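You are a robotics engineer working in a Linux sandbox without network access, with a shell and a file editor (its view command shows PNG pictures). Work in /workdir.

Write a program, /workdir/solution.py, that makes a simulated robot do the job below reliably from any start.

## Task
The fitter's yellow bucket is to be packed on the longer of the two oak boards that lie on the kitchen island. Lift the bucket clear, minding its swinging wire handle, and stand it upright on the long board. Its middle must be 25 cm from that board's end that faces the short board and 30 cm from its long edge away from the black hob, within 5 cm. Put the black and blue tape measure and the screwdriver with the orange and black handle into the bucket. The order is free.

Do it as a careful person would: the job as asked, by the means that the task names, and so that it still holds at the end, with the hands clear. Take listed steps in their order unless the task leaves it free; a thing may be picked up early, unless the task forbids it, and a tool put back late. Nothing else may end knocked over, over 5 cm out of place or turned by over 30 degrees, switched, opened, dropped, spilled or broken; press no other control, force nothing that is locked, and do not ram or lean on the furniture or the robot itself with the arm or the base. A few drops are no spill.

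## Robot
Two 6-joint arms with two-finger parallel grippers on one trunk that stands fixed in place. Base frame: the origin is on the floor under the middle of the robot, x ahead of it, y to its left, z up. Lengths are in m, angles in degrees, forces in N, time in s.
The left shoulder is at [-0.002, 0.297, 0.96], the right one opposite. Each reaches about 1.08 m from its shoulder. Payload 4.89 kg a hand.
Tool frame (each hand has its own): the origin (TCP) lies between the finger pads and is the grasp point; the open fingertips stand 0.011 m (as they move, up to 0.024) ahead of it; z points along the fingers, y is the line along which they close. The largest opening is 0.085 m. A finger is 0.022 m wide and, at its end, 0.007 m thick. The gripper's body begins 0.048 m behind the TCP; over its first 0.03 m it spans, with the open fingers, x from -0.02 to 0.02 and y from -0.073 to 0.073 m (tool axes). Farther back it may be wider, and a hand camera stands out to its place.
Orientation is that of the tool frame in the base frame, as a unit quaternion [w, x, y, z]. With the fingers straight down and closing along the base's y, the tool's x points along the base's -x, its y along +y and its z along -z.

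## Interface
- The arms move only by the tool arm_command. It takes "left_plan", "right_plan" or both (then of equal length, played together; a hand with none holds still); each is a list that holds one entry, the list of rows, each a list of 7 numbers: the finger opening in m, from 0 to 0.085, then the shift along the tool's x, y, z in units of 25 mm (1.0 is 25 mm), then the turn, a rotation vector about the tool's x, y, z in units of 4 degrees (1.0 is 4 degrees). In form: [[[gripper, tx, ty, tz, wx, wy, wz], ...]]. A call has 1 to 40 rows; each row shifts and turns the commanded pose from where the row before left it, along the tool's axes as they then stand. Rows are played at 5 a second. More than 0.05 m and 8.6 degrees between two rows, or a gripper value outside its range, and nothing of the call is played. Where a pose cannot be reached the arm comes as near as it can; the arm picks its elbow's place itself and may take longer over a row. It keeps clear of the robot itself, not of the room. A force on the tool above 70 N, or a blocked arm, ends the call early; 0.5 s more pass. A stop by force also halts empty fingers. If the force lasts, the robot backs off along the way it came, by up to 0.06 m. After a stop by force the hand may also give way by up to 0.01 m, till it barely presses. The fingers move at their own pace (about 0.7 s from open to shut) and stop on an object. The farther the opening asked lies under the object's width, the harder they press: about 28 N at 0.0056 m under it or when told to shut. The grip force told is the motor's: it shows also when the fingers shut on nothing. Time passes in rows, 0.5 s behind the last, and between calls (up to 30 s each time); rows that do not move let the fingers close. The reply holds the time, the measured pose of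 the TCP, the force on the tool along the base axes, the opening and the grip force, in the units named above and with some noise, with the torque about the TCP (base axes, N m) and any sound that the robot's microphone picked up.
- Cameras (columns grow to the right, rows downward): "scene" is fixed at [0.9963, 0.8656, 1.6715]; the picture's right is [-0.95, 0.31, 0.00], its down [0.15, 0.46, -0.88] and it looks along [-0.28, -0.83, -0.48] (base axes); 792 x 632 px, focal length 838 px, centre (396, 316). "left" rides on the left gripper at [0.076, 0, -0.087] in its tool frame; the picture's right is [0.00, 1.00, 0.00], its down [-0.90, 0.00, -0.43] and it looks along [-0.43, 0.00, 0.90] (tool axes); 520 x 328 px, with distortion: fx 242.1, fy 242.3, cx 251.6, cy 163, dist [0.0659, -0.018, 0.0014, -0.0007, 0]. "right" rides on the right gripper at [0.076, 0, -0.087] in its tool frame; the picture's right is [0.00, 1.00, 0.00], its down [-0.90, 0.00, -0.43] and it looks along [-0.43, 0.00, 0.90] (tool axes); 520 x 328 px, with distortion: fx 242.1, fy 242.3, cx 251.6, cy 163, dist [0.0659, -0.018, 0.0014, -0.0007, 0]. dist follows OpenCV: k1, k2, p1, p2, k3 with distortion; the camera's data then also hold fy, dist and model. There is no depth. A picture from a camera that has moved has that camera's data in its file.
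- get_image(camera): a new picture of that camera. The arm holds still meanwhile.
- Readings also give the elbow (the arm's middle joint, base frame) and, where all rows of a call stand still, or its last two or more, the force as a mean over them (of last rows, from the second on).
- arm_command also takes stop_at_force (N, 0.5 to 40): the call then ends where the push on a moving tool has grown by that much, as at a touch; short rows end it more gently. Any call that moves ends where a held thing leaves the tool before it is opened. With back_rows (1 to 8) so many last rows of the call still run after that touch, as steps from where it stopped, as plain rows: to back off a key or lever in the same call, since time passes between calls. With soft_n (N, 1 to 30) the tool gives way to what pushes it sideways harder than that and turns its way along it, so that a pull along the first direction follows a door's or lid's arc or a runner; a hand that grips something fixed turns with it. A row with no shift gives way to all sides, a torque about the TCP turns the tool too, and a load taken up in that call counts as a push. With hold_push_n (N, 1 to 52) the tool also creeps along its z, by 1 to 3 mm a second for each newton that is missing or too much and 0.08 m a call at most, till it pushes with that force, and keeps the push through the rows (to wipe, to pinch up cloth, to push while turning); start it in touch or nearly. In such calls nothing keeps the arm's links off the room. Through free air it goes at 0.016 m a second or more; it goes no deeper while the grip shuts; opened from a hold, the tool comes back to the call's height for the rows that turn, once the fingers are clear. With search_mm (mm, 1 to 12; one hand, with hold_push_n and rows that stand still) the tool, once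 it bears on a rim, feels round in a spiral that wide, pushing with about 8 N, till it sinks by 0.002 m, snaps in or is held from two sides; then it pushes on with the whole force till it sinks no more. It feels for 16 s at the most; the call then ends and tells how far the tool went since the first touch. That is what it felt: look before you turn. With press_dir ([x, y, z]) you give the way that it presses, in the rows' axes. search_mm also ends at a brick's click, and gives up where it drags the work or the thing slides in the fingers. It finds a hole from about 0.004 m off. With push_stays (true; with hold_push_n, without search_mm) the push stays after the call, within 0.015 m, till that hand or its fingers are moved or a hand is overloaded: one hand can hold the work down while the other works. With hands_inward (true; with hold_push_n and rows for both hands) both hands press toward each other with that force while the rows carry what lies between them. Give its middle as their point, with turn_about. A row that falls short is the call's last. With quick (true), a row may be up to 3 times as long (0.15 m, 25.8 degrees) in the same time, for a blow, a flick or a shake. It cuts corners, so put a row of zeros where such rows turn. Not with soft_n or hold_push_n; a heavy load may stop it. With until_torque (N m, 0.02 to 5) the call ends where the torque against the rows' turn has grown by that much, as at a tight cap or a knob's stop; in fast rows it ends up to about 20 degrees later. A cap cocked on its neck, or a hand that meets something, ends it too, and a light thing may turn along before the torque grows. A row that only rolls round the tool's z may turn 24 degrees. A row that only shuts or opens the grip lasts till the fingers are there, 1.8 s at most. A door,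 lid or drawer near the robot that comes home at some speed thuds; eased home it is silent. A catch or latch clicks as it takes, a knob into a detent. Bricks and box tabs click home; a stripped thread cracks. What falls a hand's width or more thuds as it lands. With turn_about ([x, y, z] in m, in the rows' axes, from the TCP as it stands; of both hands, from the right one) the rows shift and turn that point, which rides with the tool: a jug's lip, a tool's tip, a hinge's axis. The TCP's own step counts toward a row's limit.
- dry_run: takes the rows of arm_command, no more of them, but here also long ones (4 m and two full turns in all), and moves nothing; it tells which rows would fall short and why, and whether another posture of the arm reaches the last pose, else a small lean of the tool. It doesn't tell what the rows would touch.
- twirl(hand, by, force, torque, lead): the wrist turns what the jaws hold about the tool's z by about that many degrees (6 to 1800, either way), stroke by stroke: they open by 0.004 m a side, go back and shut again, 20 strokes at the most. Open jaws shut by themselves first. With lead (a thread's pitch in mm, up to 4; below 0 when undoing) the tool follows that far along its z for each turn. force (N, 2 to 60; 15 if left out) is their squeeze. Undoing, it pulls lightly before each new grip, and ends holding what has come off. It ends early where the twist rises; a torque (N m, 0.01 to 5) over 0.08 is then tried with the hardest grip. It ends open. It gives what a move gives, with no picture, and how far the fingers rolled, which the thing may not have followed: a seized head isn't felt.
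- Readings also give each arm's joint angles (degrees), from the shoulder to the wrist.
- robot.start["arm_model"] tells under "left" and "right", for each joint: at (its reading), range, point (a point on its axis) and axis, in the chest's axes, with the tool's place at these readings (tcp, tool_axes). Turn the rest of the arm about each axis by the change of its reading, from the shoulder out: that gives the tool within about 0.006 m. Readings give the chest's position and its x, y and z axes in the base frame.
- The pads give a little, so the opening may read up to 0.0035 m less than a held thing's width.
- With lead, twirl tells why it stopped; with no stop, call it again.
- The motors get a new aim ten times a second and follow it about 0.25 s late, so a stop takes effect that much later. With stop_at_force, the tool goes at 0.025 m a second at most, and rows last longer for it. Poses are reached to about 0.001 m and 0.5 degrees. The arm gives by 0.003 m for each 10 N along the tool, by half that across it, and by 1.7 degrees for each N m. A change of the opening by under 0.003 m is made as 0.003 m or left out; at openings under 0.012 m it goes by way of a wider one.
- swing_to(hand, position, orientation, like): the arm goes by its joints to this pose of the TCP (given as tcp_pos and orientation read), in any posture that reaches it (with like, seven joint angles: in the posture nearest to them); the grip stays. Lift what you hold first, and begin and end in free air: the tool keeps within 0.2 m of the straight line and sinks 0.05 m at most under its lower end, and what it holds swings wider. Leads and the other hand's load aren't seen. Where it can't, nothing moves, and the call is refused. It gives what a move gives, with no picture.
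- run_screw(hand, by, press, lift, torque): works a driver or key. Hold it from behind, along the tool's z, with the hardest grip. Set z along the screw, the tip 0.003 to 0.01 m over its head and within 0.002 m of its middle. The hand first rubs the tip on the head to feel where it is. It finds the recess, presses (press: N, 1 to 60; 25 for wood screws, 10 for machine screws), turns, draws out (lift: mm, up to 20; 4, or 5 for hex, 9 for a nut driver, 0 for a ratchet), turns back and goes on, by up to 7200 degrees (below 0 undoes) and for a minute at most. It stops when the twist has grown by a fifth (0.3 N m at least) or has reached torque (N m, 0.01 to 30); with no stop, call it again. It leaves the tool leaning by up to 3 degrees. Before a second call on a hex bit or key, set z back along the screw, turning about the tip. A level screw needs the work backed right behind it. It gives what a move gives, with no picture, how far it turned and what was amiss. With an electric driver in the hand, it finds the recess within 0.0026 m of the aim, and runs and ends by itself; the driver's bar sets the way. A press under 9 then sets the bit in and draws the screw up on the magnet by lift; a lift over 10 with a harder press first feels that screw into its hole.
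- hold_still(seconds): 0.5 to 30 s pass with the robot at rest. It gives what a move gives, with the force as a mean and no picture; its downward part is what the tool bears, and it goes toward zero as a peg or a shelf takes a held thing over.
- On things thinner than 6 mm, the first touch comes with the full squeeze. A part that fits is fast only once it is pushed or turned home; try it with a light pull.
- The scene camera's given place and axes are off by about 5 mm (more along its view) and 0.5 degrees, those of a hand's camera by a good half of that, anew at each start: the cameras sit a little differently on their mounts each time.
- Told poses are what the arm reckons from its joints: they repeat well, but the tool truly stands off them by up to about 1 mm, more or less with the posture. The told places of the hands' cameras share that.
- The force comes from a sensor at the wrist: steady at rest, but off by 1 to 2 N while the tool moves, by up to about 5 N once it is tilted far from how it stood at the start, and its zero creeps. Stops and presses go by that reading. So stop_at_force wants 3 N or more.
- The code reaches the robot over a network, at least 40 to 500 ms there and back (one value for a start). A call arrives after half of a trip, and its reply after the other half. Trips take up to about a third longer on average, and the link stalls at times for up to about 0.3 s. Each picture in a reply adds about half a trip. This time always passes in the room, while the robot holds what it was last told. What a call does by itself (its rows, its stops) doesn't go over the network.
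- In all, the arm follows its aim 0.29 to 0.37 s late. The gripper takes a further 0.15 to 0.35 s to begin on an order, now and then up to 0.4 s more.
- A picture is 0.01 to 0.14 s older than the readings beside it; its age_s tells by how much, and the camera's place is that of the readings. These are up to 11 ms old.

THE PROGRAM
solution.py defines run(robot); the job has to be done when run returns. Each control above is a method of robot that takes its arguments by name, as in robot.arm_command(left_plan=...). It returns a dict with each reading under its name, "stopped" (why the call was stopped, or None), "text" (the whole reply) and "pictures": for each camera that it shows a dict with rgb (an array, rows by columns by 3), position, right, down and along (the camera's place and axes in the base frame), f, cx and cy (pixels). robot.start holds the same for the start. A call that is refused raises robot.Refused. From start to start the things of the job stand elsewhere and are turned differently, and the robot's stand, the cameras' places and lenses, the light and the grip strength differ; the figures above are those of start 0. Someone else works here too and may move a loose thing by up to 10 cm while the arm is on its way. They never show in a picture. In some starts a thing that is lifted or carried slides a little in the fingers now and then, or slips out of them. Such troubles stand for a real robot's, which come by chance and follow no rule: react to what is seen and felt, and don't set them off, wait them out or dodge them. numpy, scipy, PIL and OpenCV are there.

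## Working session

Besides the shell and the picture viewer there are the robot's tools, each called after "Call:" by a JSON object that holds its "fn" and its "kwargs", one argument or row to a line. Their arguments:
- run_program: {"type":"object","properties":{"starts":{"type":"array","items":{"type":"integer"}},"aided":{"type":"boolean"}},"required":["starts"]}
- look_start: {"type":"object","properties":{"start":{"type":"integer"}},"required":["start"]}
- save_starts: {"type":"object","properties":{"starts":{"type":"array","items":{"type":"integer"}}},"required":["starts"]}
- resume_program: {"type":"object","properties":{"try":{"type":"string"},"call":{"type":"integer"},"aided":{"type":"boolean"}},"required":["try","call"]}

Start 0 reads:
t: 0.0
left_tcp_pos: [0.3708, 0.1147, 1.3599]
left_orientation: [0.0, 0.0, 1.0, 0.0]
left_contact_force: [0.0, 0.0, 0.0]
left_moment: [0.0, 0.0, 0.0]
left_opening: 0.0851
left_finger_force: 0.0
left_joint angles: [26.5, -1.6, 0.0, 58.0, 56.4, 90.0, 26.5]
left_elbow: [0.0461, 0.4191, 1.385]
right_tcp_pos: [0.3311, -0.2024, 1.3604]
right_orientation: [0.001, 0.001, 1.0, 0.001]
right_contact_force: [0.0, 0.0, 0.0]
right_moment: [0.0, 0.0, 0.0]
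right_opening: 0.0851
right_finger_force: 0.0
right_joint angles: [16.1, -13.3, 0.0, 67.6, 54.4, 89.9, 16.1]
right_elbow: [-0.0358, -0.4398, 1.3742]
chest position: [-0.0, 0.0001, 0.96]
chest axes: [[1.0, -0.0002, 0.0], [0.0002, 1.0, 0.0], [0.0, 0.0, 1.0]]
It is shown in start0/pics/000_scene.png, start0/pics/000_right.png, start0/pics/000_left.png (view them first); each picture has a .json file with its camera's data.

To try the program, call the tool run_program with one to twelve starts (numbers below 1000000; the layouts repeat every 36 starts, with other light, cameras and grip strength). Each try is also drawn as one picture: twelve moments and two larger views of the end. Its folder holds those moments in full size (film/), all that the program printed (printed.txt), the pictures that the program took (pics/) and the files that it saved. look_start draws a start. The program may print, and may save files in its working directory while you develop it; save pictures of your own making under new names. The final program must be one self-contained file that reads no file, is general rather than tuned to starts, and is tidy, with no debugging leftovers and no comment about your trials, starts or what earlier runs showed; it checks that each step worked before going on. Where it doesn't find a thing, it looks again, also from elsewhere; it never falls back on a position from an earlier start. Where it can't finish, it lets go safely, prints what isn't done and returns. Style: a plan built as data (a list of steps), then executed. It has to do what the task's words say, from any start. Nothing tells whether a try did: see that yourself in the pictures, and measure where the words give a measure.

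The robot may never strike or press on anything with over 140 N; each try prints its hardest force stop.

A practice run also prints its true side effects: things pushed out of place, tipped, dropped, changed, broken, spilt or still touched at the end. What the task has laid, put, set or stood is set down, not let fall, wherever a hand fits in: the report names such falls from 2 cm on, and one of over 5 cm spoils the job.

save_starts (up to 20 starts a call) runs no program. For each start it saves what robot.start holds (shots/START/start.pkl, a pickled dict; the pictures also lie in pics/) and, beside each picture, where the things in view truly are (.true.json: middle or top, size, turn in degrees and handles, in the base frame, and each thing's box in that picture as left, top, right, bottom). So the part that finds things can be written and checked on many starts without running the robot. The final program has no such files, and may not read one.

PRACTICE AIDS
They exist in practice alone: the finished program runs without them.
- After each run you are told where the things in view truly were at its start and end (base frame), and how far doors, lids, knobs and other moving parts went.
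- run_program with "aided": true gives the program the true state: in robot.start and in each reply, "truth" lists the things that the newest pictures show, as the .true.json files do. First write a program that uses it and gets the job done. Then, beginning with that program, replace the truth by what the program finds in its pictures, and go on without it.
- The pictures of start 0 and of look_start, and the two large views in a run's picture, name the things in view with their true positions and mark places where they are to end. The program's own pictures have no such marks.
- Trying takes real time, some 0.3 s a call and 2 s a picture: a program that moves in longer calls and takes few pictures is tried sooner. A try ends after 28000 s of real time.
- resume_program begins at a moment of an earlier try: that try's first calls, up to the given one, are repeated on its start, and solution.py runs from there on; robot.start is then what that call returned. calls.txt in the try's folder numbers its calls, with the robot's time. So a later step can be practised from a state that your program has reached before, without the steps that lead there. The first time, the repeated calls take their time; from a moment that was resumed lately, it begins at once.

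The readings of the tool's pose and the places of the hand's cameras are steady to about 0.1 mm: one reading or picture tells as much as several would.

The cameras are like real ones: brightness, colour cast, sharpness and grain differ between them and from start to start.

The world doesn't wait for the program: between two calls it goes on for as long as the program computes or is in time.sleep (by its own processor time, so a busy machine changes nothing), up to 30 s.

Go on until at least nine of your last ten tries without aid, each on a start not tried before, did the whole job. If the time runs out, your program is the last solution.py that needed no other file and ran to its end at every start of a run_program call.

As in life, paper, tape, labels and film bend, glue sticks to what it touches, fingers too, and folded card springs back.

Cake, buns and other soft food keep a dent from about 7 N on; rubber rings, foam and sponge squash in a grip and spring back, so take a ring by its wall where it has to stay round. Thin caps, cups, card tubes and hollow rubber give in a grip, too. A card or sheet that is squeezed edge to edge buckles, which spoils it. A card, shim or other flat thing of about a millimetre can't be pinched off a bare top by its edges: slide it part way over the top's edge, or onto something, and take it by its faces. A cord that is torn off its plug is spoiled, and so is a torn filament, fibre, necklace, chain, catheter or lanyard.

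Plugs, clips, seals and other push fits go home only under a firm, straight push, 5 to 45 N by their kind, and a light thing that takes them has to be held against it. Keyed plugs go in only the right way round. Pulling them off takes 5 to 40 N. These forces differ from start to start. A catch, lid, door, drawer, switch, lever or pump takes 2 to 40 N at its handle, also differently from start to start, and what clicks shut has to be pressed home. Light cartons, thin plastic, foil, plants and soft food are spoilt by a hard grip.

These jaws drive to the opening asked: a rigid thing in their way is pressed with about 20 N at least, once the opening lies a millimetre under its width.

```bash
cd /workdir; ls -laR . | head -50; cat start0/pics/*.json; nproc; free -g; python3 -V; pip list 2>/dev/null
```

```text
.:
total 16
drwxr-xr-x  4 agent agent 4096 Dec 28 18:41 .
drwxr-xr-x 22 root  root  4096 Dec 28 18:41 ..
drwxr-xr-x  2 agent agent 4096 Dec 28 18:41 pics
drwxr-xr-x  3 agent agent 4096 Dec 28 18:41 start0

./pics:
total 8
drwxr-xr-x 2 agent agent 4096 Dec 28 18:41 .
drwxr-xr-x 4 agent agent 4096 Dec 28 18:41 ..

./start0:
total 12
drwxr-xr-x 3 agent agent 4096 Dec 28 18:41 .
drwxr-xr-x 4 agent agent 4096 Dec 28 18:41 ..
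drwxr-xr-x 2 agent agent 4096 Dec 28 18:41 pics

./start0/pics:
total 1076
drwxr-xr-x 2 agent agent   4096 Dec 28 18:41 .
drwxr-xr-x 3 agent agent   4096 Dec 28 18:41 ..
-rw-r--r-- 1 agent agent    275 Jan  1  1970 000_left.json
-rw-r--r-- 1 agent agent 196056 Jan  1  1970 000_left.png
-rw-r--r-- 1 agent agent    273 Jan  1  1970 000_right.json
-rw-r--r-- 1 agent agent 216251 Jan  1  1970 000_right.png
-rw-r--r-- 1 agent agent    198 Jan  1  1970 000_scene.json
-rw-r--r-- 1 agent agent 666489 Jan  1  1970 000_scene.png
{"position": [0.2936, 0.1145, 1.4472], "right": [0.0012, 1.0, -0.0006], "down": [0.9026, -0.0008, 0.4303], "along": [0.4303, -0.0011, -0.9026], "f": 242.1, "cx": 251.6, "cy": 163.0, "fy": 242.3, "dist": [0.0659, -0.018, 0.0014, -0.0007, 0], "model": "radial", "age_s": 0.045}{"position": [0.2545, -0.202, 1.4473], "right": [0.0023, 1.0, 0.0013], "down": [0.9018, -0.0026, 0.4321], "along": [0.4321, 0.0003, -0.9018], "f": 242.1, "cx": 251.6, "cy": 163.0, "fy": 242.3, "dist": [0.0659, -0.018, 0.0014, -0.0007, 0], "model": "radial", "age_s": 0.027}{"position": [0.9963, 0.8656, 1.6715], "right": [-0.9492, 0.3147, 0.0], "down": [0.1523, 0.4592, -0.8752], "along": [-0.2754, -0.8307, -0.4838], "f": 837.9, "cx": 396.0, "cy": 316.0, "age_s": 0.023}2
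               total        used        free      shared  buff/cache   available
Mem:               3           0           3           0           0           3
Swap:              0           0           0
Python 3.13.15
```

View /workdir/start0/pics/000_scene.png

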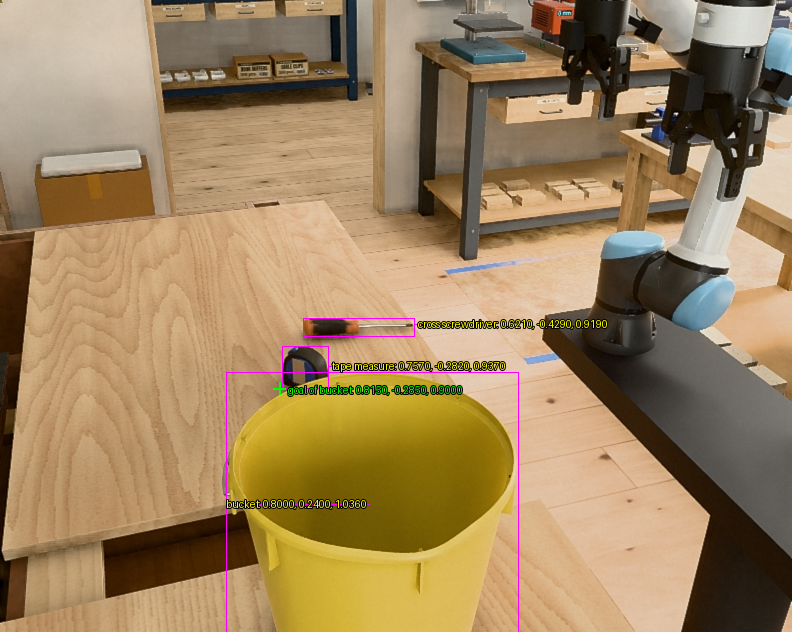

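View /workdir/start0/pics/000_left.png

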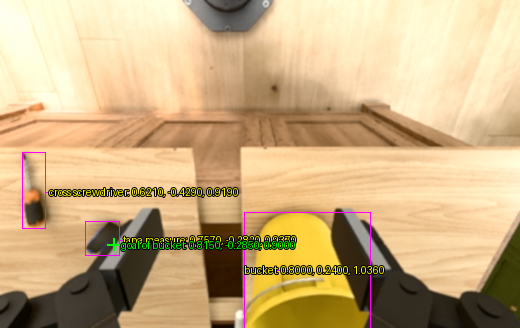

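View /workdir/start0/pics/000_right.png

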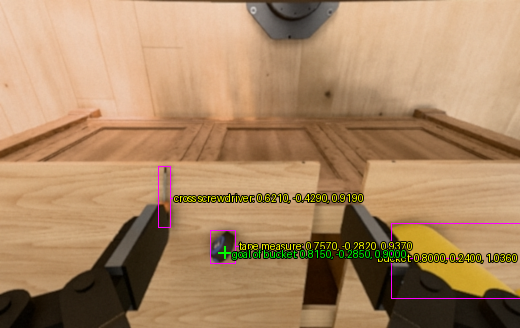

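Call:
{"fn": "save_starts", "kwargs": {
  "starts": [0,1,2,3,4,5,6,7,8,9,10,11,12,13,14,15,16,17]
}}

```text
shots/0: start.pkl, pics/000_scene.true.json, pics/000_right.true.json, pics/000_left.true.json
shots/1: start.pkl, pics/000_scene.true.json, pics/000_right.true.json, pics/000_left.true.json
shots/2: start.pkl, pics/000_scene.true.json, pics/000_right.true.json, pics/000_left.true.json
shots/3: start.pkl, pics/000_scene.true.json, pics/000_right.true.json, pics/000_left.true.json
shots/4: start.pkl, pics/000_scene.true.json, pics/000_right.true.json, pics/000_left.true.json
shots/5: start.pkl, pics/000_scene.true.json, pics/000_right.true.json, pics/000_left.true.json
shots/6: start.pkl, pics/000_scene.true.json, pics/000_right.true.json, pics/000_left.true.json
shots/7: start.pkl, pics/000_scene.true.json, pics/000_right.true.json, pics/000_left.true.json
shots/8: start.pkl, pics/000_scene.true.json, pics/000_right.true.json, pics/000_left.true.json
shots/9: start.pkl, pics/000_scene.true.json, pics/000_right.true.json, pics/000_left.true.json
shots/10: start.pkl, pics/000_scene.true.json, pics/000_right.true.json, pics/000_left.true.json
shots/11: start.pkl, pics/000_scene.true.json, pics/000_right.true.json, pics/000_left.true.json
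shots/12: start.pkl, pics/000_scene.true.json, pics/000_right.true.json, pics/000_left.true.json
shots/13: start.pkl, pics/000_scene.true.json, pics/000_right.true.json, pics/000_left.true.json
shots/14: start.pkl, pics/000_scene.true.json, pics/000_right.true.json, pics/000_left.true.json
shots/15: start.pkl, pics/000_scene.true.json, pics/000_right.true.json, pics/000_left.true.json
shots/16: start.pkl, pics/000_scene.true.json, pics/000_right.true.json, pics/000_left.true.json
shots/17: start.pkl, pics/000_scene.true.json, pics/000_right.true.json, pics/000_left.true.json
```

Call:
{"fn": "look_start", "kwargs": {
  "start": 1
}}

```text
t: 0.0
left_tcp_pos: [0.3347, 0.1961, 1.3604]
left_orientation: [0.001, 0.001, 1.0, 0.0]
left_contact_force: [0.0, 0.0, 0.0]
left_moment: [0.0, 0.0, 0.0]
left_opening: 0.0853
left_finger_force: 0.0
left_joint angles: [16.9, -12.5, 0.0, 67.0, 54.6, 90.0, 16.8]
left_elbow: [-0.0301, 0.44, 1.3749]
right_tcp_pos: [0.359, -0.1469, 1.3904]
right_orientation: [0.0, 0.0, 1.0, 0.0]
right_contact_force: [0.0, 0.0, 0.0]
right_moment: [0.0, 0.0, 0.0]
right_opening: 0.0853
right_finger_force: 0.0
right_joint angles: [23.1, -2.9, 0.0, 53.6, 50.7, 90.0, 23.1]
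right_elbow: [0.0381, -0.4221, 1.384]
chest position: [0.0, 0.0001, 0.9599]
chest axes: [[1.0, -0.0002, 0.0], [0.0002, 1.0, 0.0], [0.0, 0.0, 1.0]]
pictures: runs/002_start1/pics/000_scene.png, runs/002_start1/pics/000_right.png, runs/002_start1/pics/000_left.png
```

```bash
cd /workdir; for i in 0 1; do cat shots/$i/pics/*.true.json; echo; done; python3 -c "
import pickle,pprint
d=pickle.load(open('shots/0/start.pkl','rb'))
for k,v in d.items():
    if k=='pictures':
        for c,p in v.items(): print(c,{a:(b if a!='rgb' else b.shape) for a,b in p.items()})
    else: print(k, repr(v))
"; python3 -c "
import cv2,scipy,numpy,PIL; print(cv2.__version__,scipy.__version__,numpy.__version__)
import matplotlib"
```

```text
{"time_s": 0.0, "things": [{"name": "bucket", "centre": [0.8, 0.24, 1.036], "size": [0.28, 0.276, 0.265], "yaw": 0.0, "tilt": 0, "foot_top_z": [0.904, 1.169], "box": [244, 212, 370, 332]}, {"name": "long oak board", "top": [0.85, -0.566, 0.904], "size": [0.96, 0.56], "yaw": -90.0}, {"name": "tape measure", "centre": [0.757, -0.282, 0.937], "size": [0.072, 0.032, 0.067], "yaw": -43.0, "tilt": 1, "foot_top_z": [0.904, 0.971], "box": [85, 221, 119, 255]}, {"name": "cross screwdriver", "centre": [0.621, -0.429, 0.919], "size": [0.204, 0.034, 0.031], "yaw": 171.0, "tilt": 0, "foot_top_z": [0.904, 0.935], "handles": [[0.677, -0.438, 0.919]], "box": [22, 152, 45, 228]}]}{"time_s": 0.0, "things": [{"name": "bucket", "centre": [0.8, 0.24, 1.036], "size": [0.28, 0.276, 0.265], "yaw": 0.0, "tilt": 0, "foot_top_z": [0.904, 1.169], "box": [391, 223, 524, 298]}, {"name": "long oak board", "top": [0.85, -0.566, 0.904], "size": [0.96, 0.56], "yaw": -90.0}, {"name": "tape measure", "centre": [0.757, -0.282, 0.937], "size": [0.072, 0.032, 0.067], "yaw": -43.0, "tilt": 1, "foot_top_z":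 [0.904, 0.971], "box": [210, 230, 235, 263]}, {"name": "cross screwdriver", "centre": [0.621, -0.429, 0.919], "size": [0.204, 0.034, 0.031], "yaw": 171.0, "tilt": 0, "foot_top_z": [0.904, 0.935], "handles": [[0.677, -0.438, 0.919]], "box": [158, 166, 170, 227]}]}{"time_s": 0.0, "things": [{"name": "bucket", "centre": [0.8, 0.24, 1.036], "size": [0.28, 0.276, 0.265], "yaw": 0.0, "tilt": 0, "foot_top_z": [0.904, 1.169], "box": [226, 372, 518, 632]}, {"name": "long oak board", "top": [0.85, -0.566, 0.904], "size": [0.96, 0.56], "yaw": -90.0}, {"name": "tape measure", "centre": [0.757, -0.282, 0.937], "size": [0.072, 0.032, 0.067], "yaw": -43.0, "tilt": 1, "foot_top_z": [0.904, 0.971], "box": [282, 346, 328, 388]}, {"name": "cross screwdriver", "centre": [0.621, -0.429, 0.919], "size": [0.204, 0.034, 0.031], "yaw": 171.0, "tilt": 0, "foot_top_z": [0.904, 0.935], "handles": [[0.677, -0.438, 0.919]], "box": [303, 318, 414, 336]}]}
{"time_s": 0.0, "things": [{"name": "bucket", "centre": [0.85, 0.34, 1.036], "size": [0.28, 0.276, 0.265], "yaw": 0.0, "tilt": 0, "foot_top_z": [0.904, 1.169], "box": [260, 237, 374, 332]}, {"name": "long oak board", "top": [0.9, -0.466, 0.904], "size": [0.96, 0.56], "yaw": -90.0}, {"name": "tape measure", "centre": [0.7, -0.12, 0.937], "size": [0.072, 0.032, 0.067], "yaw": 161.0, "tilt": 1, "foot_top_z": [0.904, 0.971], "box": [126, 214, 141, 223]}, {"name": "cross screwdriver", "centre": [0.716, -0.236, 0.919], "size": [0.204, 0.034, 0.031], "yaw": -147.0, "tilt": 0, "foot_top_z": [0.904, 0.935], "handles": [[0.764, -0.206, 0.919]], "box": [61, 205, 112, 255]}]}{"time_s": 0.0, "things": [{"name": "bucket", "centre": [0.85, 0.34, 1.036], "size": [0.28, 0.276, 0.265], "yaw": 0.0, "tilt": 0, "foot_top_z": [0.904, 1.169], "box": [390, 223, 524, 302]},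 {"name": "long oak board", "top": [0.9, -0.466, 0.904], "size": [0.96, 0.56], "yaw": -90.0}, {"name": "tape measure", "centre": [0.7, -0.12, 0.937], "size": [0.072, 0.032, 0.067], "yaw": 161.0, "tilt": 1, "foot_top_z": [0.904, 0.971], "box": [252, 197, 271, 229]}, {"name": "cross screwdriver", "centre": [0.716, -0.236, 0.919], "size": [0.204, 0.034, 0.031], "yaw": -147.0, "tilt": 0, "foot_top_z": [0.904, 0.935], "handles": [[0.764, -0.206, 0.919]], "box": [198, 187, 244, 243]}]}{"time_s": 0.0, "things": [{"name": "bucket", "centre": [0.85, 0.34, 1.036], "size": [0.28, 0.276, 0.265], "yaw": 0.0, "tilt": 0, "foot_top_z": [0.904, 1.169], "box": [343, 164, 432, 261]}, {"name": "long oak board", "top": [0.9, -0.466, 0.904], "size": [0.96, 0.56], "yaw": -90.0}, {"name": "tape measure", "centre": [0.7, -0.12, 0.937], "size": [0.072, 0.032, 0.067], "yaw": 161.0, "tilt": 1, "foot_top_z": [0.904, 0.971], "box": [317, 284, 346, 312]}, {"name": "cross screwdriver", "centre": [0.716, -0.236, 0.919], "size": [0.204, 0.034, 0.031], "yaw": -147.0, "tilt": 0, "foot_top_z": [0.904, 0.935], "handles": [[0.764, -0.206, 0.919]], "box": [296, 307, 370, 338]}]}
stopped None
text 't: 0.0\nleft_tcp_pos: [0.3708, 0.1147, 1.3599]\nleft_orientation: [0.0, 0.0, 1.0, 0.0]\nleft_contact_force: [0.0, 0.0, 0.0]\nleft_moment: [0.0, 0.0, 0.0]\nleft_opening: 0.0851\nleft_finger_force: 0.0\nleft_joint angles: [26.5, -1.6, 0.0, 58.0, 56.4, 90.0, 26.5]\nleft_elbow: [0.0461, 0.4191, 1.385]\nright_tcp_pos: [0.3311, -0.2024, 1.3604]\nright_orientation: [0.001, 0.001, 1.0, 0.001]\nright_contact_force: [0.0, 0.0, 0.0]\nright_moment: [0.0, 0.0, 0.0]\nright_opening: 0.0851\nright_finger_force: 0.0\nright_joint angles: [16.1, -13.3, 0.0, 67.6, 54.4, 89.9, 16.1]\nright_elbow: [-0.0358, -0.4398, 1.3742]\nchest position: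 [-0.0, 0.0001, 0.96]\nchest axes: [[1.0, -0.0002, 0.0], [0.0002, 1.0, 0.0], [0.0, 0.0, 1.0]]'
t 0.0
left_tcp_pos [0.3708, 0.1147, 1.3599]
left_orientation [0.0, 0.0, 1.0, 0.0]
left_contact_force [0.0, 0.0, 0.0]
left_moment [0.0, 0.0, 0.0]
left_opening 0.0851
left_finger_force 0.0
left_joint angles [26.5, -1.6, 0.0, 58.0, 56.4, 90.0, 26.5]
left_elbow [0.0461, 0.4191, 1.385]
right_tcp_pos [0.3311, -0.2024, 1.3604]
right_orientation [0.001, 0.001, 1.0, 0.001]
right_contact_force [0.0, 0.0, 0.0]
right_moment [0.0, 0.0, 0.0]
right_opening 0.0851
right_finger_force 0.0
right_joint angles [16.1, -13.3, 0.0, 67.6, 54.4, 89.9, 16.1]
right_elbow [-0.0358, -0.4398, 1.3742]
chest position [-0.0, 0.0001, 0.96]
chest axes [[1.0, -0.0002, 0.0], [0.0002, 1.0, 0.0], [0.0, 0.0, 1.0]]
scene {'position': array([0.9963, 0.8656, 1.6715]), 'right': array([-0.9492,  0.3147,  0.    ]), 'down': array([ 0.1523,  0.4592, -0.8752]), 'along': array([-0.2754, -0.8307, -0.4838]), 'f': 837.9, 'cx': 396.0, 'cy': 316.0, 'age_s': 0.023, 'rgb': (632, 792, 3)}
right {'position': array([ 0.2545, -0.202 ,  1.4473]), 'right': array([0.0023, 1.    , 0.0013]), 'down': array([ 0.9018, -0.0026,  0.4321]), 'along': array([ 4.321e-01,  3.000e-04, -9.018e-01]), 'f': 242.1, 'cx': 251.6, 'cy': 163.0, 'fy': 242.3, 'dist': array([ 0.0659, -0.018 ,  0.0014, -0.0007,  0.    ]), 'model': 'radial', 'age_s': 0.027, 'rgb': (328, 520, 3)}
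left {'position': array([0.2936, 0.1145, 1.4472]), 'right': array([ 1.2e-03,  1.0e+00, -6.0e-04]), 'down': array([ 9.026e-01, -8.000e-04,  4.303e-01]), 'along': array([ 0.4303, -0.0011, -0.9026]), 'f': 242.1, 'cx': 251.6, 'cy': 163.0, 'fy': 242.3, 'dist': array([ 0.0659, -0.018 ,  0.0014, -0.0007,  0.    ]), 'model': 'radial', 'age_s': 0.045, 'rgb': (328, 520, 3)}
arm_model {'left': {'at': [26.55, -1.62, 0.0, 57.98, 56.36, 89.98, 26.53], 'range': [[-170.0, 170.0], [-95.0, 112.0], [0.0, 0.0], [2.0, 164.0], [-66.0, 273.0], [-170.0, 170.0], [-175.0, 175.0]], 'point': [[0.06, 0.42, 0.0], [-0.0017, 0.2966, 0.0], [-0.0017, 0.2966, 0.0], [0.0461, 0.4191, 0.4248], [0.3381, 0.2732, 0.642], [0.2813, 0.1596, 0.642], [0.3707, 0.1149, 0.542]], 'axis': [[0.0, 0.0, -1.0], [0.447, 0.8945, 0.0], [0.0, 0.0, 0.0], [0.447, 0.8945, 0.0], [-0.447, -0.8945, 0.0], [0.8945, -0.447, 0.0], [0.0001, 0.0003, 1.0]], 'slides': [False, False, False, False, False, False, False], 'tcp': [0.3707, 0.1148, 0.4], 'tool_axes': [[-1.0, 0.0003, 0.0001], [0.0003, 1.0, -0.0003], [-0.0001, -0.0003, -1.0]]}, 'right': {'at': [16.06, -13.34, 0.0, 67.64, 54.42, 89.95, 16.14], 'range': [[-170.0, 170.0], [-95.0, 112.0], [0.0, 0.0], [2.0, 164.0], [-66.0, 273.0], [-170.0, 170.0], [-175.0, 175.0]], 'point': [[0.06, -0.42, 0.0], [0.0218, -0.2874, 0.0], [0.0218, -0.2874, 0.0], [-0.0362, -0.4404, 0.4135], [0.2697, -0.3524, 0.6423], [0.2346, -0.2303, 0.6423], [0.3309, -0.2025, 0.5425]], 'axis': [[0.0, 0.0, 1.0], [-0.2766, 0.961, 0.0], [0.0, 0.0, 0.0], [-0.2766, 0.961, 0.0], [0.2766, -0.961, 0.0], [-0.961, -0.2766, -0.0021], [0.0017, 0.0014, -1.0]], 'slides': [False, False, False, False, False, False, False], 'tcp': [0.3311, -0.2023, 0.4005], 'tool_axes': [[-1.0, 0.0015, -0.0017], [0.0015, 1.0, 0.0014], [0.0017, 0.0014, -1.0]]}}
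4.12.0 1.16.1 2.3.5Traceback (most recent call last):
  File "<string>", line 3, in <module>
    import matplotlib
ModuleNotFoundError: No module named 'matplotlib'
```

View /workdir/runs/002_start1/pics/000_scene.png

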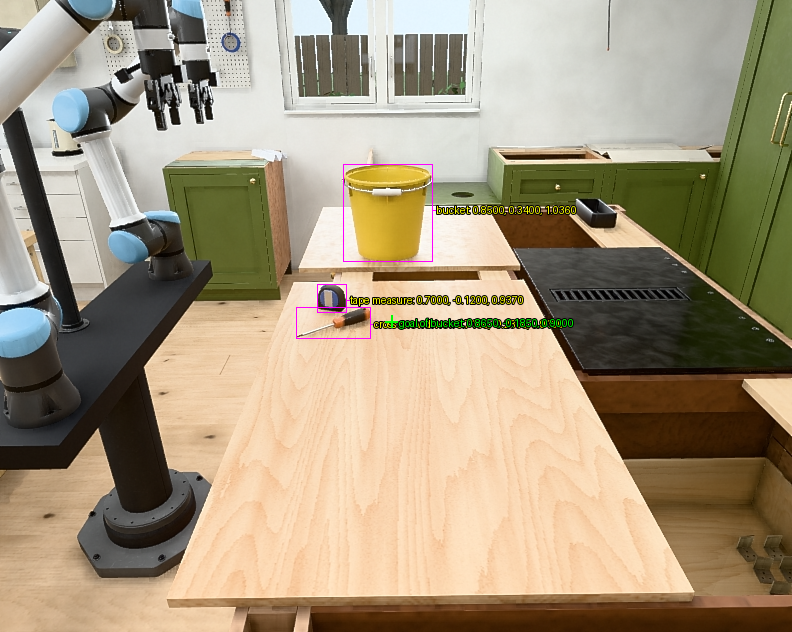

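```bash
cd /workdir; mkdir -p dev; cat > dev/sheet.py <<'E'
import pickle,json,cv2,numpy as np,sys
ims=[]
for i in range(18):
    d=pickle.load(open(f'shots/{i}/start.pkl','rb'))
    T={}
    for c in ['scene','left','right']:
        for t in json.load(open(f'shots/{i}/pics/000_{c}.true.json'))['things']: T[t['name']]=t
    print(i,'cam',d['pictures']['scene']['position'],d['pictures']['scene']['f'],d['pictures']['scene']['rgb'].shape,'L',d['left_tcp_pos'],'R',d['right_tcp_pos'],d['chest position'],d['pictures']['left']['f'])
    for n,t in T.items(): print('    ',n,t.get('centre',t.get('top')),t['size'],t['yaw'],t.get('tilt'))
    im=cv2.resize(d['pictures']['scene']['rgb'][...,::-1],(528,421),interpolation=cv2.INTER_AREA)
    cv2.putText(im,str(i),(5,25),0,0.9,(0,0,255),2)
    ims.append(im)
for k in range(2):
    cv2.imwrite(f'dev/sheet{k}.png',np.vstack([np.hstack(ims[9*k+3*r:9*k+3*r+3]) for r in range(3)]))
E
python3 dev/sheet.py
```

```text
0 cam [0.9963 0.8656 1.6715] 837.9 (632, 792, 3) L [0.3708, 0.1147, 1.3599] R [0.3311, -0.2024, 1.3604] [-0.0, 0.0001, 0.96] 242.1
     bucket [0.8, 0.24, 1.036] [0.28, 0.276, 0.265] 0.0 0
     long oak board [0.85, -0.566, 0.904] [0.96, 0.56] -90.0 None
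     tape measure [0.757, -0.282, 0.937] [0.072, 0.032, 0.067] -43.0 1
     cross screwdriver [0.621, -0.429, 0.919] [0.204, 0.034, 0.031] 171.0 0
1 cam [ 0.8673 -1.5071  1.5588] 567.2 (632, 792, 3) L [0.3347, 0.1961, 1.3604] R [0.359, -0.1469, 1.3904] [0.0, 0.0001, 0.9599] 242.1
     bucket [0.85, 0.34, 1.036] [0.28, 0.276, 0.265] 0.0 0
     long oak board [0.9, -0.466, 0.904] [0.96, 0.56] -90.0 None
     tape measure [0.7, -0.12, 0.937] [0.072, 0.032, 0.067] 161.0 1
     cross screwdriver [0.716, -0.236, 0.919] [0.204, 0.034, 0.031] -147.0 0
2 cam [ 0.9322 -1.4563  1.6363] 507.8 (632, 792, 3) L [0.3514, 0.1665, 1.3602] R [0.3683, -0.1219, 1.3599] [-0.0, -0.0001, 0.9599] 242.1
     bucket [0.8, 0.34, 1.036] [0.28, 0.276, 0.265] 0.0 0
     long oak board [0.85, -0.466, 0.904] [0.96, 0.56] -90.0 None
     tape measure [0.74, 0.02, 0.937] [0.072, 0.032, 0.067] 96.0 1
     cross screwdriver [0.626, -0.375, 0.919] [0.204, 0.034, 0.031] 43.0 0
3 cam [ 1.2875 -1.3441  1.6361] 479.3 (632, 792, 3) L [0.3356, 0.1953, 1.4077] R [0.3639, -0.1346, 1.3939] [-0.0001, -0.0001, 0.9598] 242.1
     bucket [0.8, 0.34, 1.036] [0.28, 0.276, 0.265] 0.0 0
     long oak board [0.85, -0.466, 0.904] [0.96, 0.56] -90.0 None
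     tape measure [0.763, -0.119, 0.937] [0.072, 0.032, 0.067] 16.0 1
     cross screwdriver [0.623, -0.188, 0.919] [0.204, 0.034, 0.031] -94.0 0
4 cam [ 1.6722 -1.2174  1.4458] 549.2 (632, 792, 3) L [0.3624, 0.1381, 1.4] R [0.3625, -0.1403, 1.3595] [0.0, -0.0001, 0.9599] 242.1
     bucket [0.85, 0.29, 1.036] [0.28, 0.276, 0.265] 0.0 0
     long oak board [0.9, -0.516, 0.904] [0.96, 0.56] -90.0 None
     tape measure [0.615, -0.035, 0.937] [0.072, 0.032, 0.067] -127.0 1
     cross screwdriver [0.721, -0.382, 0.919] [0.204, 0.034, 0.031] 132.0 0
5 cam [-0.1246 -1.3009  1.4902] 571.2 (632, 792, 3) L [0.3583, 0.1496, 1.3598] R [0.3524, -0.1627, 1.36] [-0.0004, 0.0002, 0.9599] 242.1
     bucket [0.8, 0.24, 1.036] [0.28, 0.276, 0.265] 0.0 0
     long oak board [0.85, -0.566, 0.904] [0.96, 0.56] -90.0 None
     tape measure [0.564, -0.146, 0.937] [0.072, 0.032, 0.067] -109.0 1
     cross screwdriver [0.7, -0.426, 0.919] [0.204, 0.034, 0.031] 13.0 0
6 cam [1.0921 0.8299 1.6909] 797.5 (632, 792, 3) L [0.3786, 0.0851, 1.3594] R [0.3554, -0.156, 1.3599] [0.0001, -0.0001, 0.9601] 242.1
     bucket [0.8, 0.24, 1.036] [0.28, 0.276, 0.265] 0.0 0
     long oak board [0.85, -0.566, 0.904] [0.96, 0.56] -90.0 None
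     tape measure [0.786, -0.189, 0.937] [0.072, 0.032, 0.067] -17.0 1
     cross screwdriver [0.752, -0.446, 0.919] [0.204, 0.034, 0.031] -13.0 0
7 cam [0.877  0.9218 1.7343] 844.2 (632, 792, 3) L [0.3485, 0.1697, 1.3808] R [0.3611, -0.1431, 1.3939] [0.0001, -0.0001, 0.9599] 242.1
     bucket [0.85, 0.29, 1.036] [0.28, 0.276, 0.265] 0.0 0
     long oak board [0.9, -0.516, 0.904] [0.96, 0.56] -90.0 None
     tape measure [0.803, -0.168, 0.937] [0.072, 0.032, 0.067] 66.0 1
     cross screwdriver [0.664, -0.249, 0.919] [0.204, 0.034, 0.031] 114.0 0
8 cam [0.6007 0.8678 1.7191] 868.2 (632, 792, 3) L [0.3726, 0.11, 1.3599] R [0.3337, -0.198, 1.3876] [-0.0001, -0.0001, 0.96] 242.1
     bucket [0.8, 0.24, 1.036] [0.28, 0.276, 0.265] 0.0 0
     long oak board [0.85, -0.566, 0.904] [0.96, 0.56] -90.0 None
     tape measure [0.705, -0.146, 0.937] [0.072, 0.032, 0.067] 52.0 1
     cross screwdriver [0.655, -0.363, 0.919] [0.204, 0.034, 0.031] -57.0 0
9 cam [ 0.1902 -1.4361  1.5334] 624.9 (632, 792, 3) L [0.3511, 0.1648, 1.3596] R [0.3631, -0.1359, 1.3594] [-0.0001, -0.0001, 0.96] 242.1
     bucket [0.8, 0.29, 1.036] [0.28, 0.276, 0.265] 0.0 0
     long oak board [0.85, -0.516, 0.904] [0.96, 0.56] -90.0 None
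     tape measure [0.695, -0.278, 0.937] [0.072, 0.032, 0.067] 108.0 1
     cross screwdriver [0.577, -0.22, 0.919] [0.204, 0.034, 0.031] -109.0 0
10 cam [ 1.4233 -1.3721  1.4653] 528.2 (632, 792, 3) L [0.3548, 0.157, 1.3944] R [0.3601, -0.146, 1.3597] [-0.0, -0.0, 0.96] 242.1
     bucket [0.8, 0.29, 1.036] [0.28, 0.276, 0.265] 0.0 0
     long oak board [0.85, -0.516, 0.904] [0.96, 0.56] -90.0 None
     tape measure [0.818, -0.096, 0.937] [0.072, 0.032, 0.067] 130.0 1
     cross screwdriver [0.683, -0.373, 0.919] [0.204, 0.034, 0.031] -97.0 0
11 cam [ 0.815  -1.4667  1.6515] 537.6 (632, 792, 3) L [0.3349, 0.1952, 1.3599] R [0.3789, -0.0848, 1.3595] [-0.0001, -0.0, 0.9598] 242.1
     bucket [0.8, 0.34, 1.036] [0.28, 0.276, 0.265] 0.0 0
     long oak board [0.85, -0.466, 0.904] [0.96, 0.56] -90.0 None
     tape measure [0.801, -0.034, 0.937] [0.072, 0.032, 0.067] -69.0 1
     cross screwdriver [0.611, -0.006, 0.919] [0.204, 0.034, 0.031] -75.0 0
12 cam [ 0.7431 -1.5175  1.6495] 552.8 (632, 792, 3) L [0.3714, 0.1136, 1.3598] R [0.3462, -0.1744, 1.3601] [0.0002, 0.0001, 0.9601] 242.1
     bucket [0.8, 0.29, 1.036] [0.28, 0.276, 0.265] 0.0 0
     long oak board [0.85, -0.516, 0.904] [0.96, 0.56] -90.0 None
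     tape measure [0.696, -0.106, 0.937] [0.072, 0.032, 0.067] 179.0 1
     cross screwdriver [0.614, -0.404, 0.919] [0.204, 0.034, 0.031] -35.0 0
13 cam [0.8219 0.9016 1.6754] 868.2 (632, 792, 3) L [0.376, 0.0977, 1.3601] R [0.3413, -0.1844, 1.36] [0.0001, 0.0, 0.96] 242.1
     bucket [0.85, 0.24, 1.036] [0.28, 0.276, 0.265] 0.0 0
     long oak board [0.9, -0.566, 0.904] [0.96, 0.56] -90.0 None
     tape measure [0.741, -0.296, 0.937] [0.072, 0.032, 0.067] 108.0 1
     cross screwdriver [0.719, -0.484, 0.919] [0.204, 0.034, 0.031] -76.0 0
14 cam [1.6401 0.6582 1.5093] 582.1 (632, 792, 3) L [0.3642, 0.134, 1.3599] R [0.3458, -0.1766, 1.3598] [-0.0002, -0.0001, 0.96] 242.1
     bucket [0.85, 0.29, 1.036] [0.28, 0.276, 0.265] 0.0 0
     long oak board [0.9, -0.516, 0.904] [0.96, 0.56] -90.0 None
     tape measure [0.909, -0.05, 0.937] [0.072, 0.032, 0.067] -166.0 1
     cross screwdriver [0.79, -0.398, 0.919] [0.204, 0.034, 0.031] 168.0 0
15 cam [ 1.3221 -1.4219  1.4953] 517.3 (632, 792, 3) L [0.3746, 0.102, 1.3598] R [0.3541, -0.1587, 1.4066] [-0.0, -0.0001, 0.9601] 242.1
     bucket [0.8, 0.29, 1.036] [0.28, 0.276, 0.265] 0.0 0
     long oak board [0.85, -0.516, 0.904] [0.96, 0.56] -90.0 None
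     tape measure [0.705, -0.098, 0.937] [0.072, 0.032, 0.067] -43.0 1
     cross screwdriver [0.588, -0.452, 0.919] [0.204, 0.034, 0.031] -137.0 0
16 cam [0.4522 0.9402 1.714 ] 868.2 (632, 792, 3) L [0.356, 0.1543, 1.3604] R [0.3715, -0.1106, 1.3598] [-0.0001, 0.0001, 0.96] 242.1
     bucket [0.85, 0.34, 1.036] [0.28, 0.276, 0.265] 0.0 0
     long oak board [0.9, -0.466, 0.904] [0.96, 0.56] -90.0 None
     tape measure [0.876, -0.036, 0.937] [0.072, 0.032, 0.067] -52.0 1
     cross screwdriver [0.695, -0.074, 0.919] [0.204, 0.034, 0.031] -158.0 0
17 cam [ 1.9794 -1.273   1.5822] 786.4 (632, 792, 3) L [0.3552, 0.1557, 1.3599] R [0.3782, -0.087, 1.4024] [-0.0, -0.0001, 0.9601] 242.1
     bucket [0.8, 0.34, 1.036] [0.28, 0.276, 0.265] 0.0 0
     long oak board [0.85, -0.466, 0.904] [0.96, 0.56] -90.0 None
     tape measure [0.759, -0.051, 0.937] [0.072, 0.032, 0.067] 146.0 1
     cross screwdriver [0.607, -0.126, 0.919] [0.204, 0.034, 0.031] -57.0 0
```

View /workdir/dev/sheet0.png

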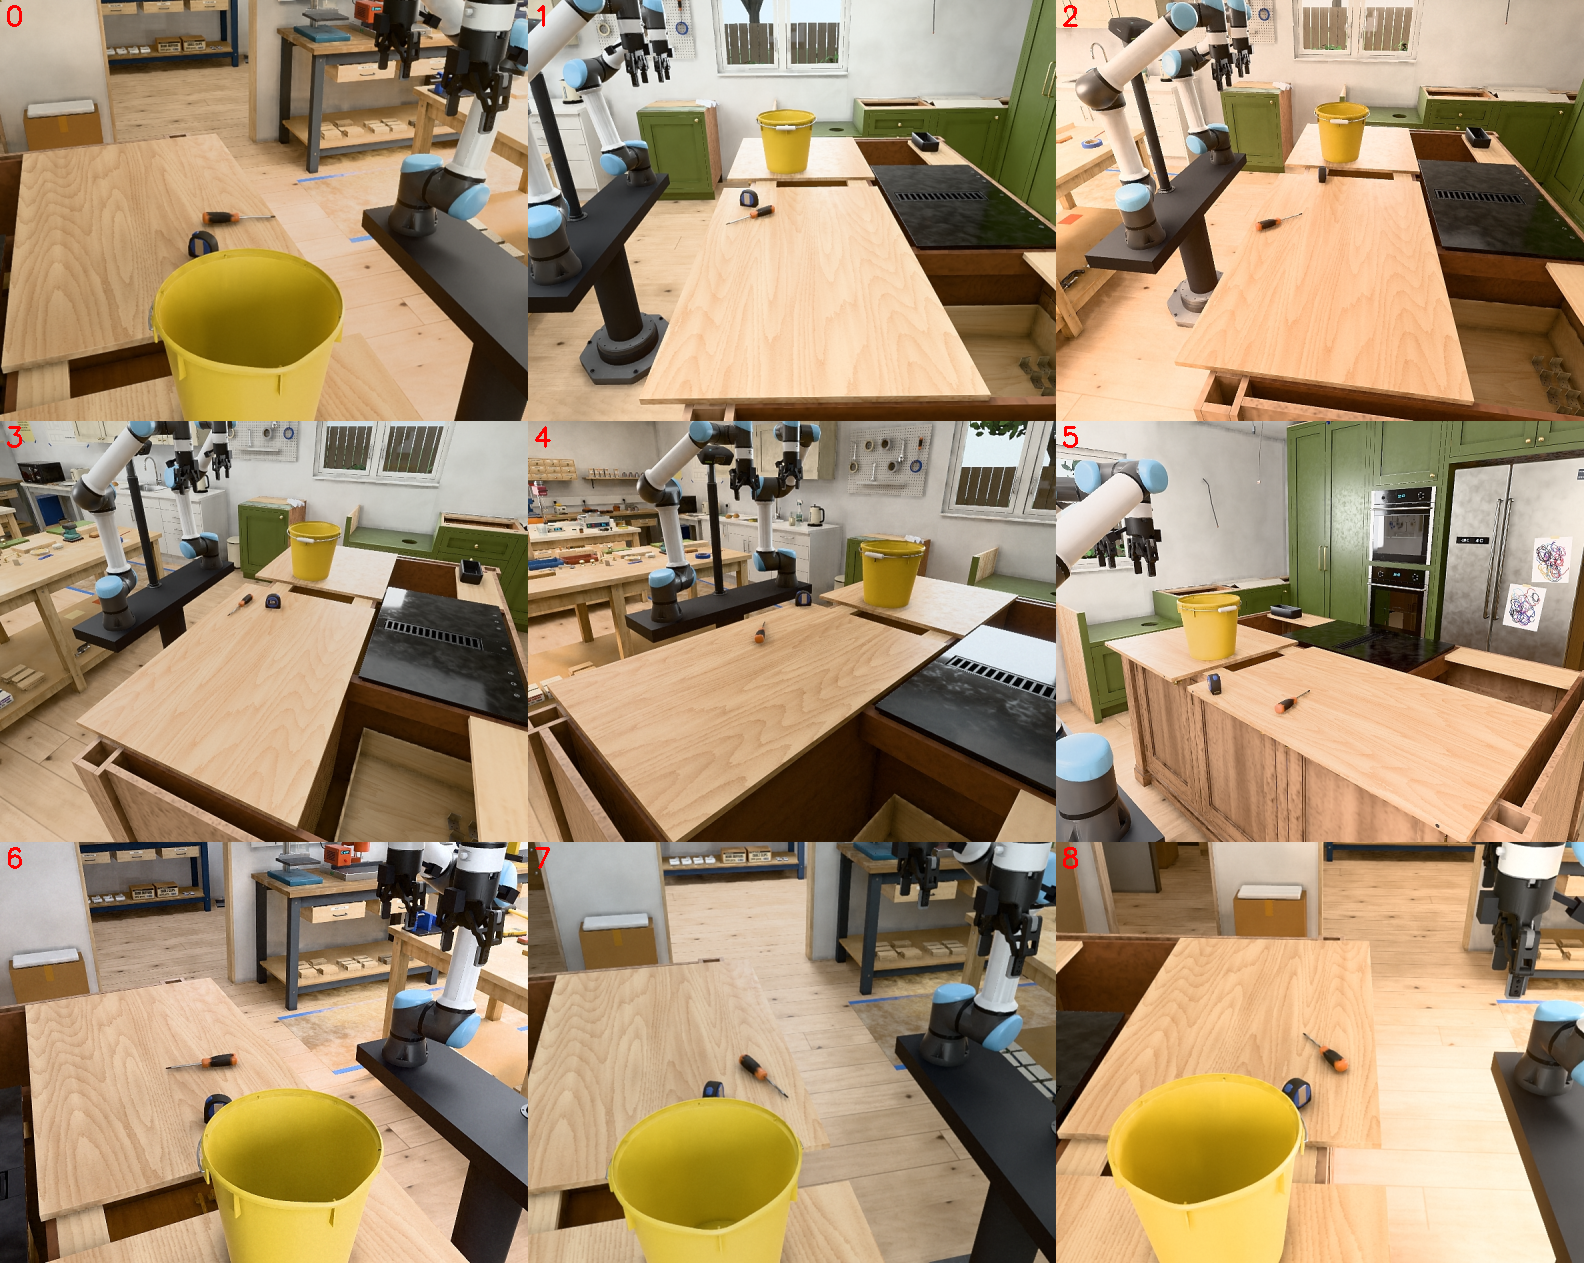

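View /workdir/dev/sheet1.png

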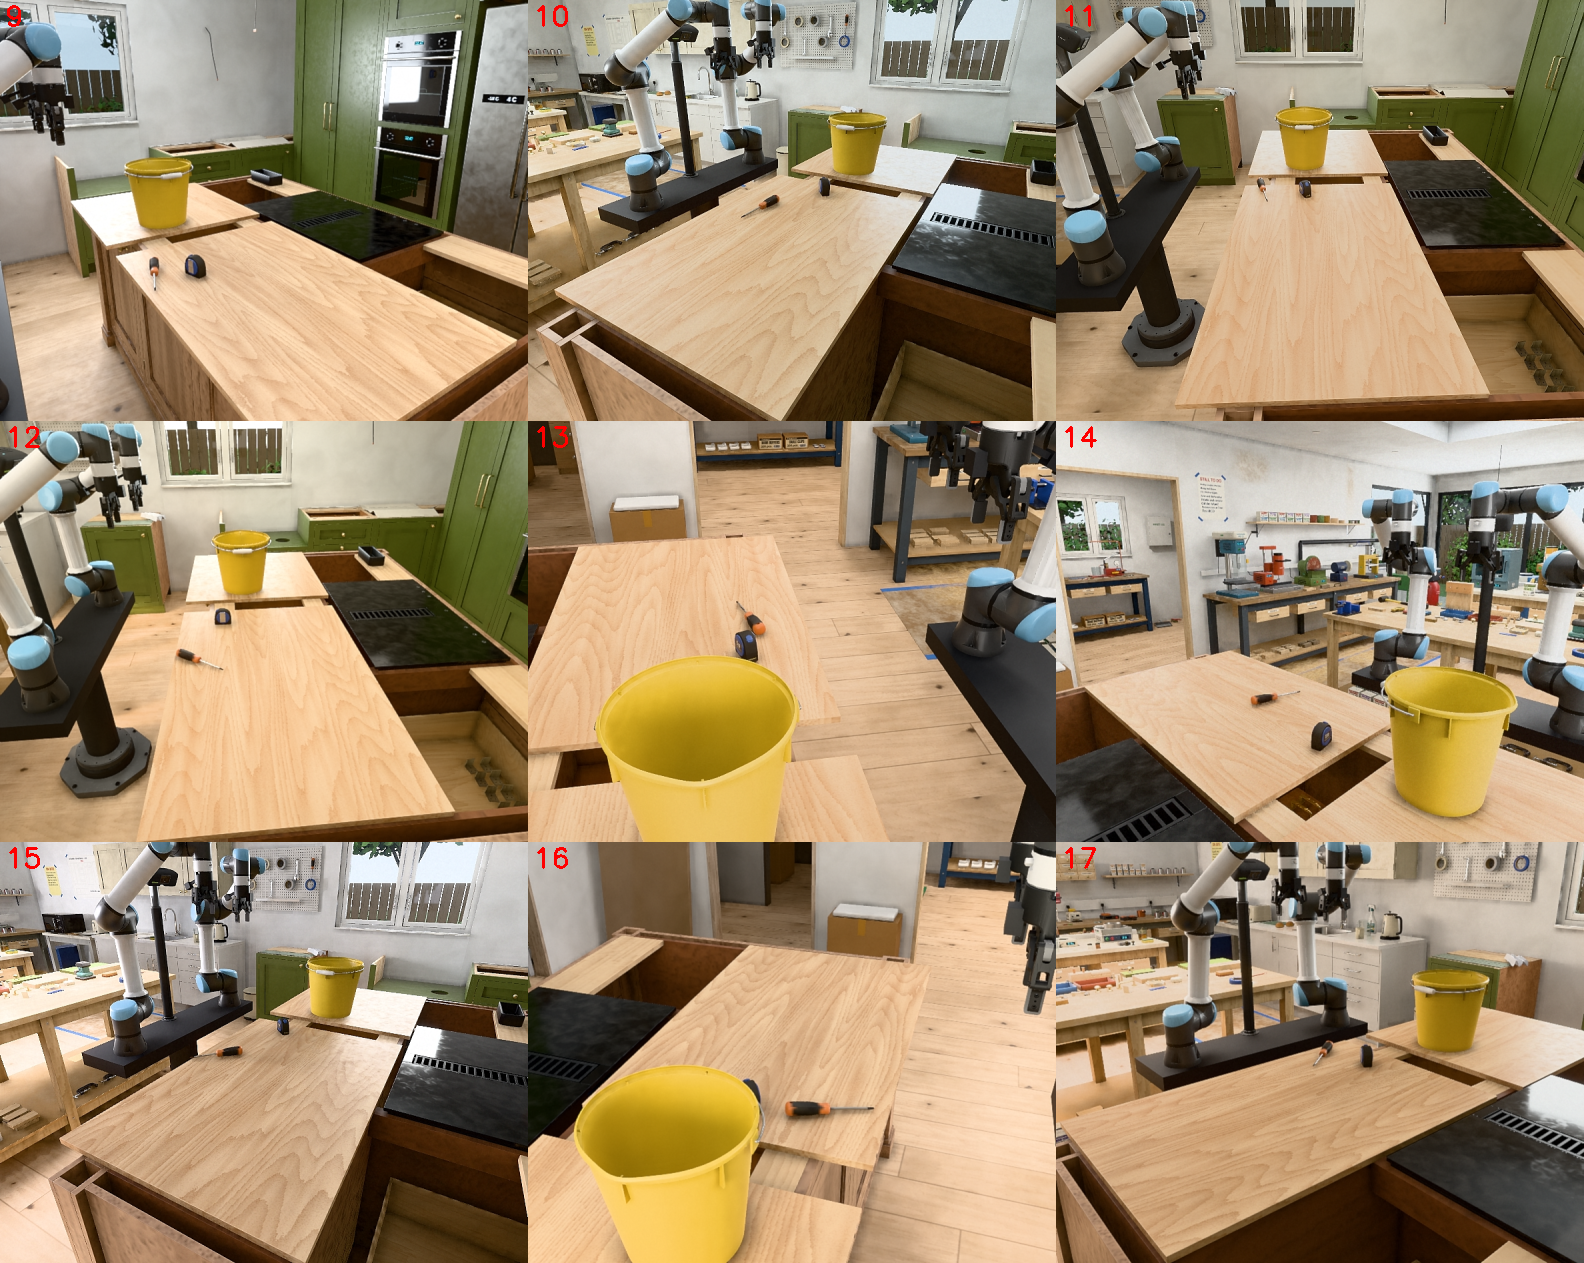

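```bash
cd /workdir; cat > dev/base.py <<'E'
import numpy as np, cv2, pickle
from scipy.spatial.transform import Rotation as Rot

def quat_R(q): return Rot.from_quat([q[1],q[2],q[3],q[0]]).as_matrix()
def R_quat(R):
    q=Rot.from_matrix(R).as_quat(); return [float(q[3]),float(q[0]),float(q[1]),float(q[2])]
def rot(axis,deg):
    a=np.array(axis,float); return Rot.from_rotvec(a/np.linalg.norm(a)*np.radians(deg)).as_matrix()
DOWN=np.diag([-1.,1,-1])
def tool(yaw=0,pitch=0,roll=0):
    "pitch>0: fingers point forward (along yaw)"
    return rot([0,0,1],yaw)@rot([0,1,0],-pitch)@rot([1,0,0],roll)@DOWN

class Bot:
    def __init__(s,robot):
        s.r=robot; s.last=robot.start; s.n=0
        s.grip={h:min(0.085,s.last[h+'_opening']) for h in('left','right')}
    def pose(s,h): return np.array(s.last[h+'_tcp_pos']),quat_R(s.last[h+'_orientation'])
    def rows(s,h,ways,step=0.04,turn=7,grip=None):
        p,R=s.pose(h); out=[]
        if grip is not None: s.grip[h]=grip
        for p1,R1 in ways:
            p1=np.array(p1,float); rv=Rot.from_matrix(R.T@R1).as_rotvec()
            n=max(1,int(np.ceil(max(np.linalg.norm(p1-p)/step,np.degrees(np.linalg.norm(rv))/turn))))
            d=(p1-p)/n; dR=Rot.from_rotvec(rv/n).as_matrix()
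            for i in range(n):
                out.append([s.grip[h],*map(float,R.T@d/0.025),*map(float,np.degrees(rv/n)/4)]); R=R@dR
            p=p1
        return out
    def play(s,plans,**k):
        n=max(len(v) for v in plans.values())
        plans={h:v+[[s.grip[h],0,0,0,0,0,0]]*(n-len(v)) for h,v in plans.items()}
        for i in range(0,n,40):
            s.last=s.r.arm_command(**{h+'_plan':[v[i:i+40]] for h,v in plans.items()},**k)
            if s.last['stopped']: print('STOPPED',s.last['stopped']); break
        return s.last
    def go(s,h,ways,step=0.04,turn=7,grip=None,**k):
        s.play({h:s.rows(h,ways,step,turn,grip)},**k)
        p,R=s.pose(h)
        print(h,'t',s.last['t'],'at',p,'err',np.round(p-ways[-1][0],4),round(np.degrees(np.linalg.norm(Rot.from_matrix(R.T@ways[-1][1]).as_rotvec())),1),'F',s.last[h+'_contact_force'],'M',s.last[h+'_moment'],'open',s.last[h+'_opening'],s.last[h+'_finger_force'],'q',s.last[h+'_joint angles'],'pics',list(s.last['pictures']))
    def setgrip(s,h,w,n=1):
        s.grip[h]=w; s.play({h:[[w,0,0,0,0,0,0]]*n}); print(h,'grip',s.last[h+'_opening'],s.last[h+'_finger_force'],'F',s.last[h+'_contact_force'],'M',s.last[h+'_moment'])
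    def look(s,c,name=None):
        r=s.r.get_image(camera=c); p=r['pictures'][c]
        if name: pickle.dump(p,open(name+'.pkl','wb'))
        return p
E
cat dev/base.py > solution.py; cat >> solution.py <<'E'
def run(robot):
    b=Bot(robot)
    print(robot.start.keys())
    b.go('left',[([0.60,0.24,1.45],tool(0,10))]); print(b.last['text'])
    b.look('left','a')
    b.go('left',[([0.80,0.24,1.36],tool(0,-15))])
    b.look('left','b')
    b.go('left',[([0.6,0.24,1.36],tool(0,0)),([0.52,0.24,1.12],tool(0,50))])
    b.look('left','c')
    b.go('right',[([0.72,-0.30,1.15],tool(0,-15))])
    b.look('right','d')
    b.go('right',[([0.66,-0.08,1.25],tool(65,35))])
    r=robot.get_image(camera='right'); print(r['text'], r.keys())
    b.look('right','e')
    b.look('scene','f')
E
```

```text
(no output)
```

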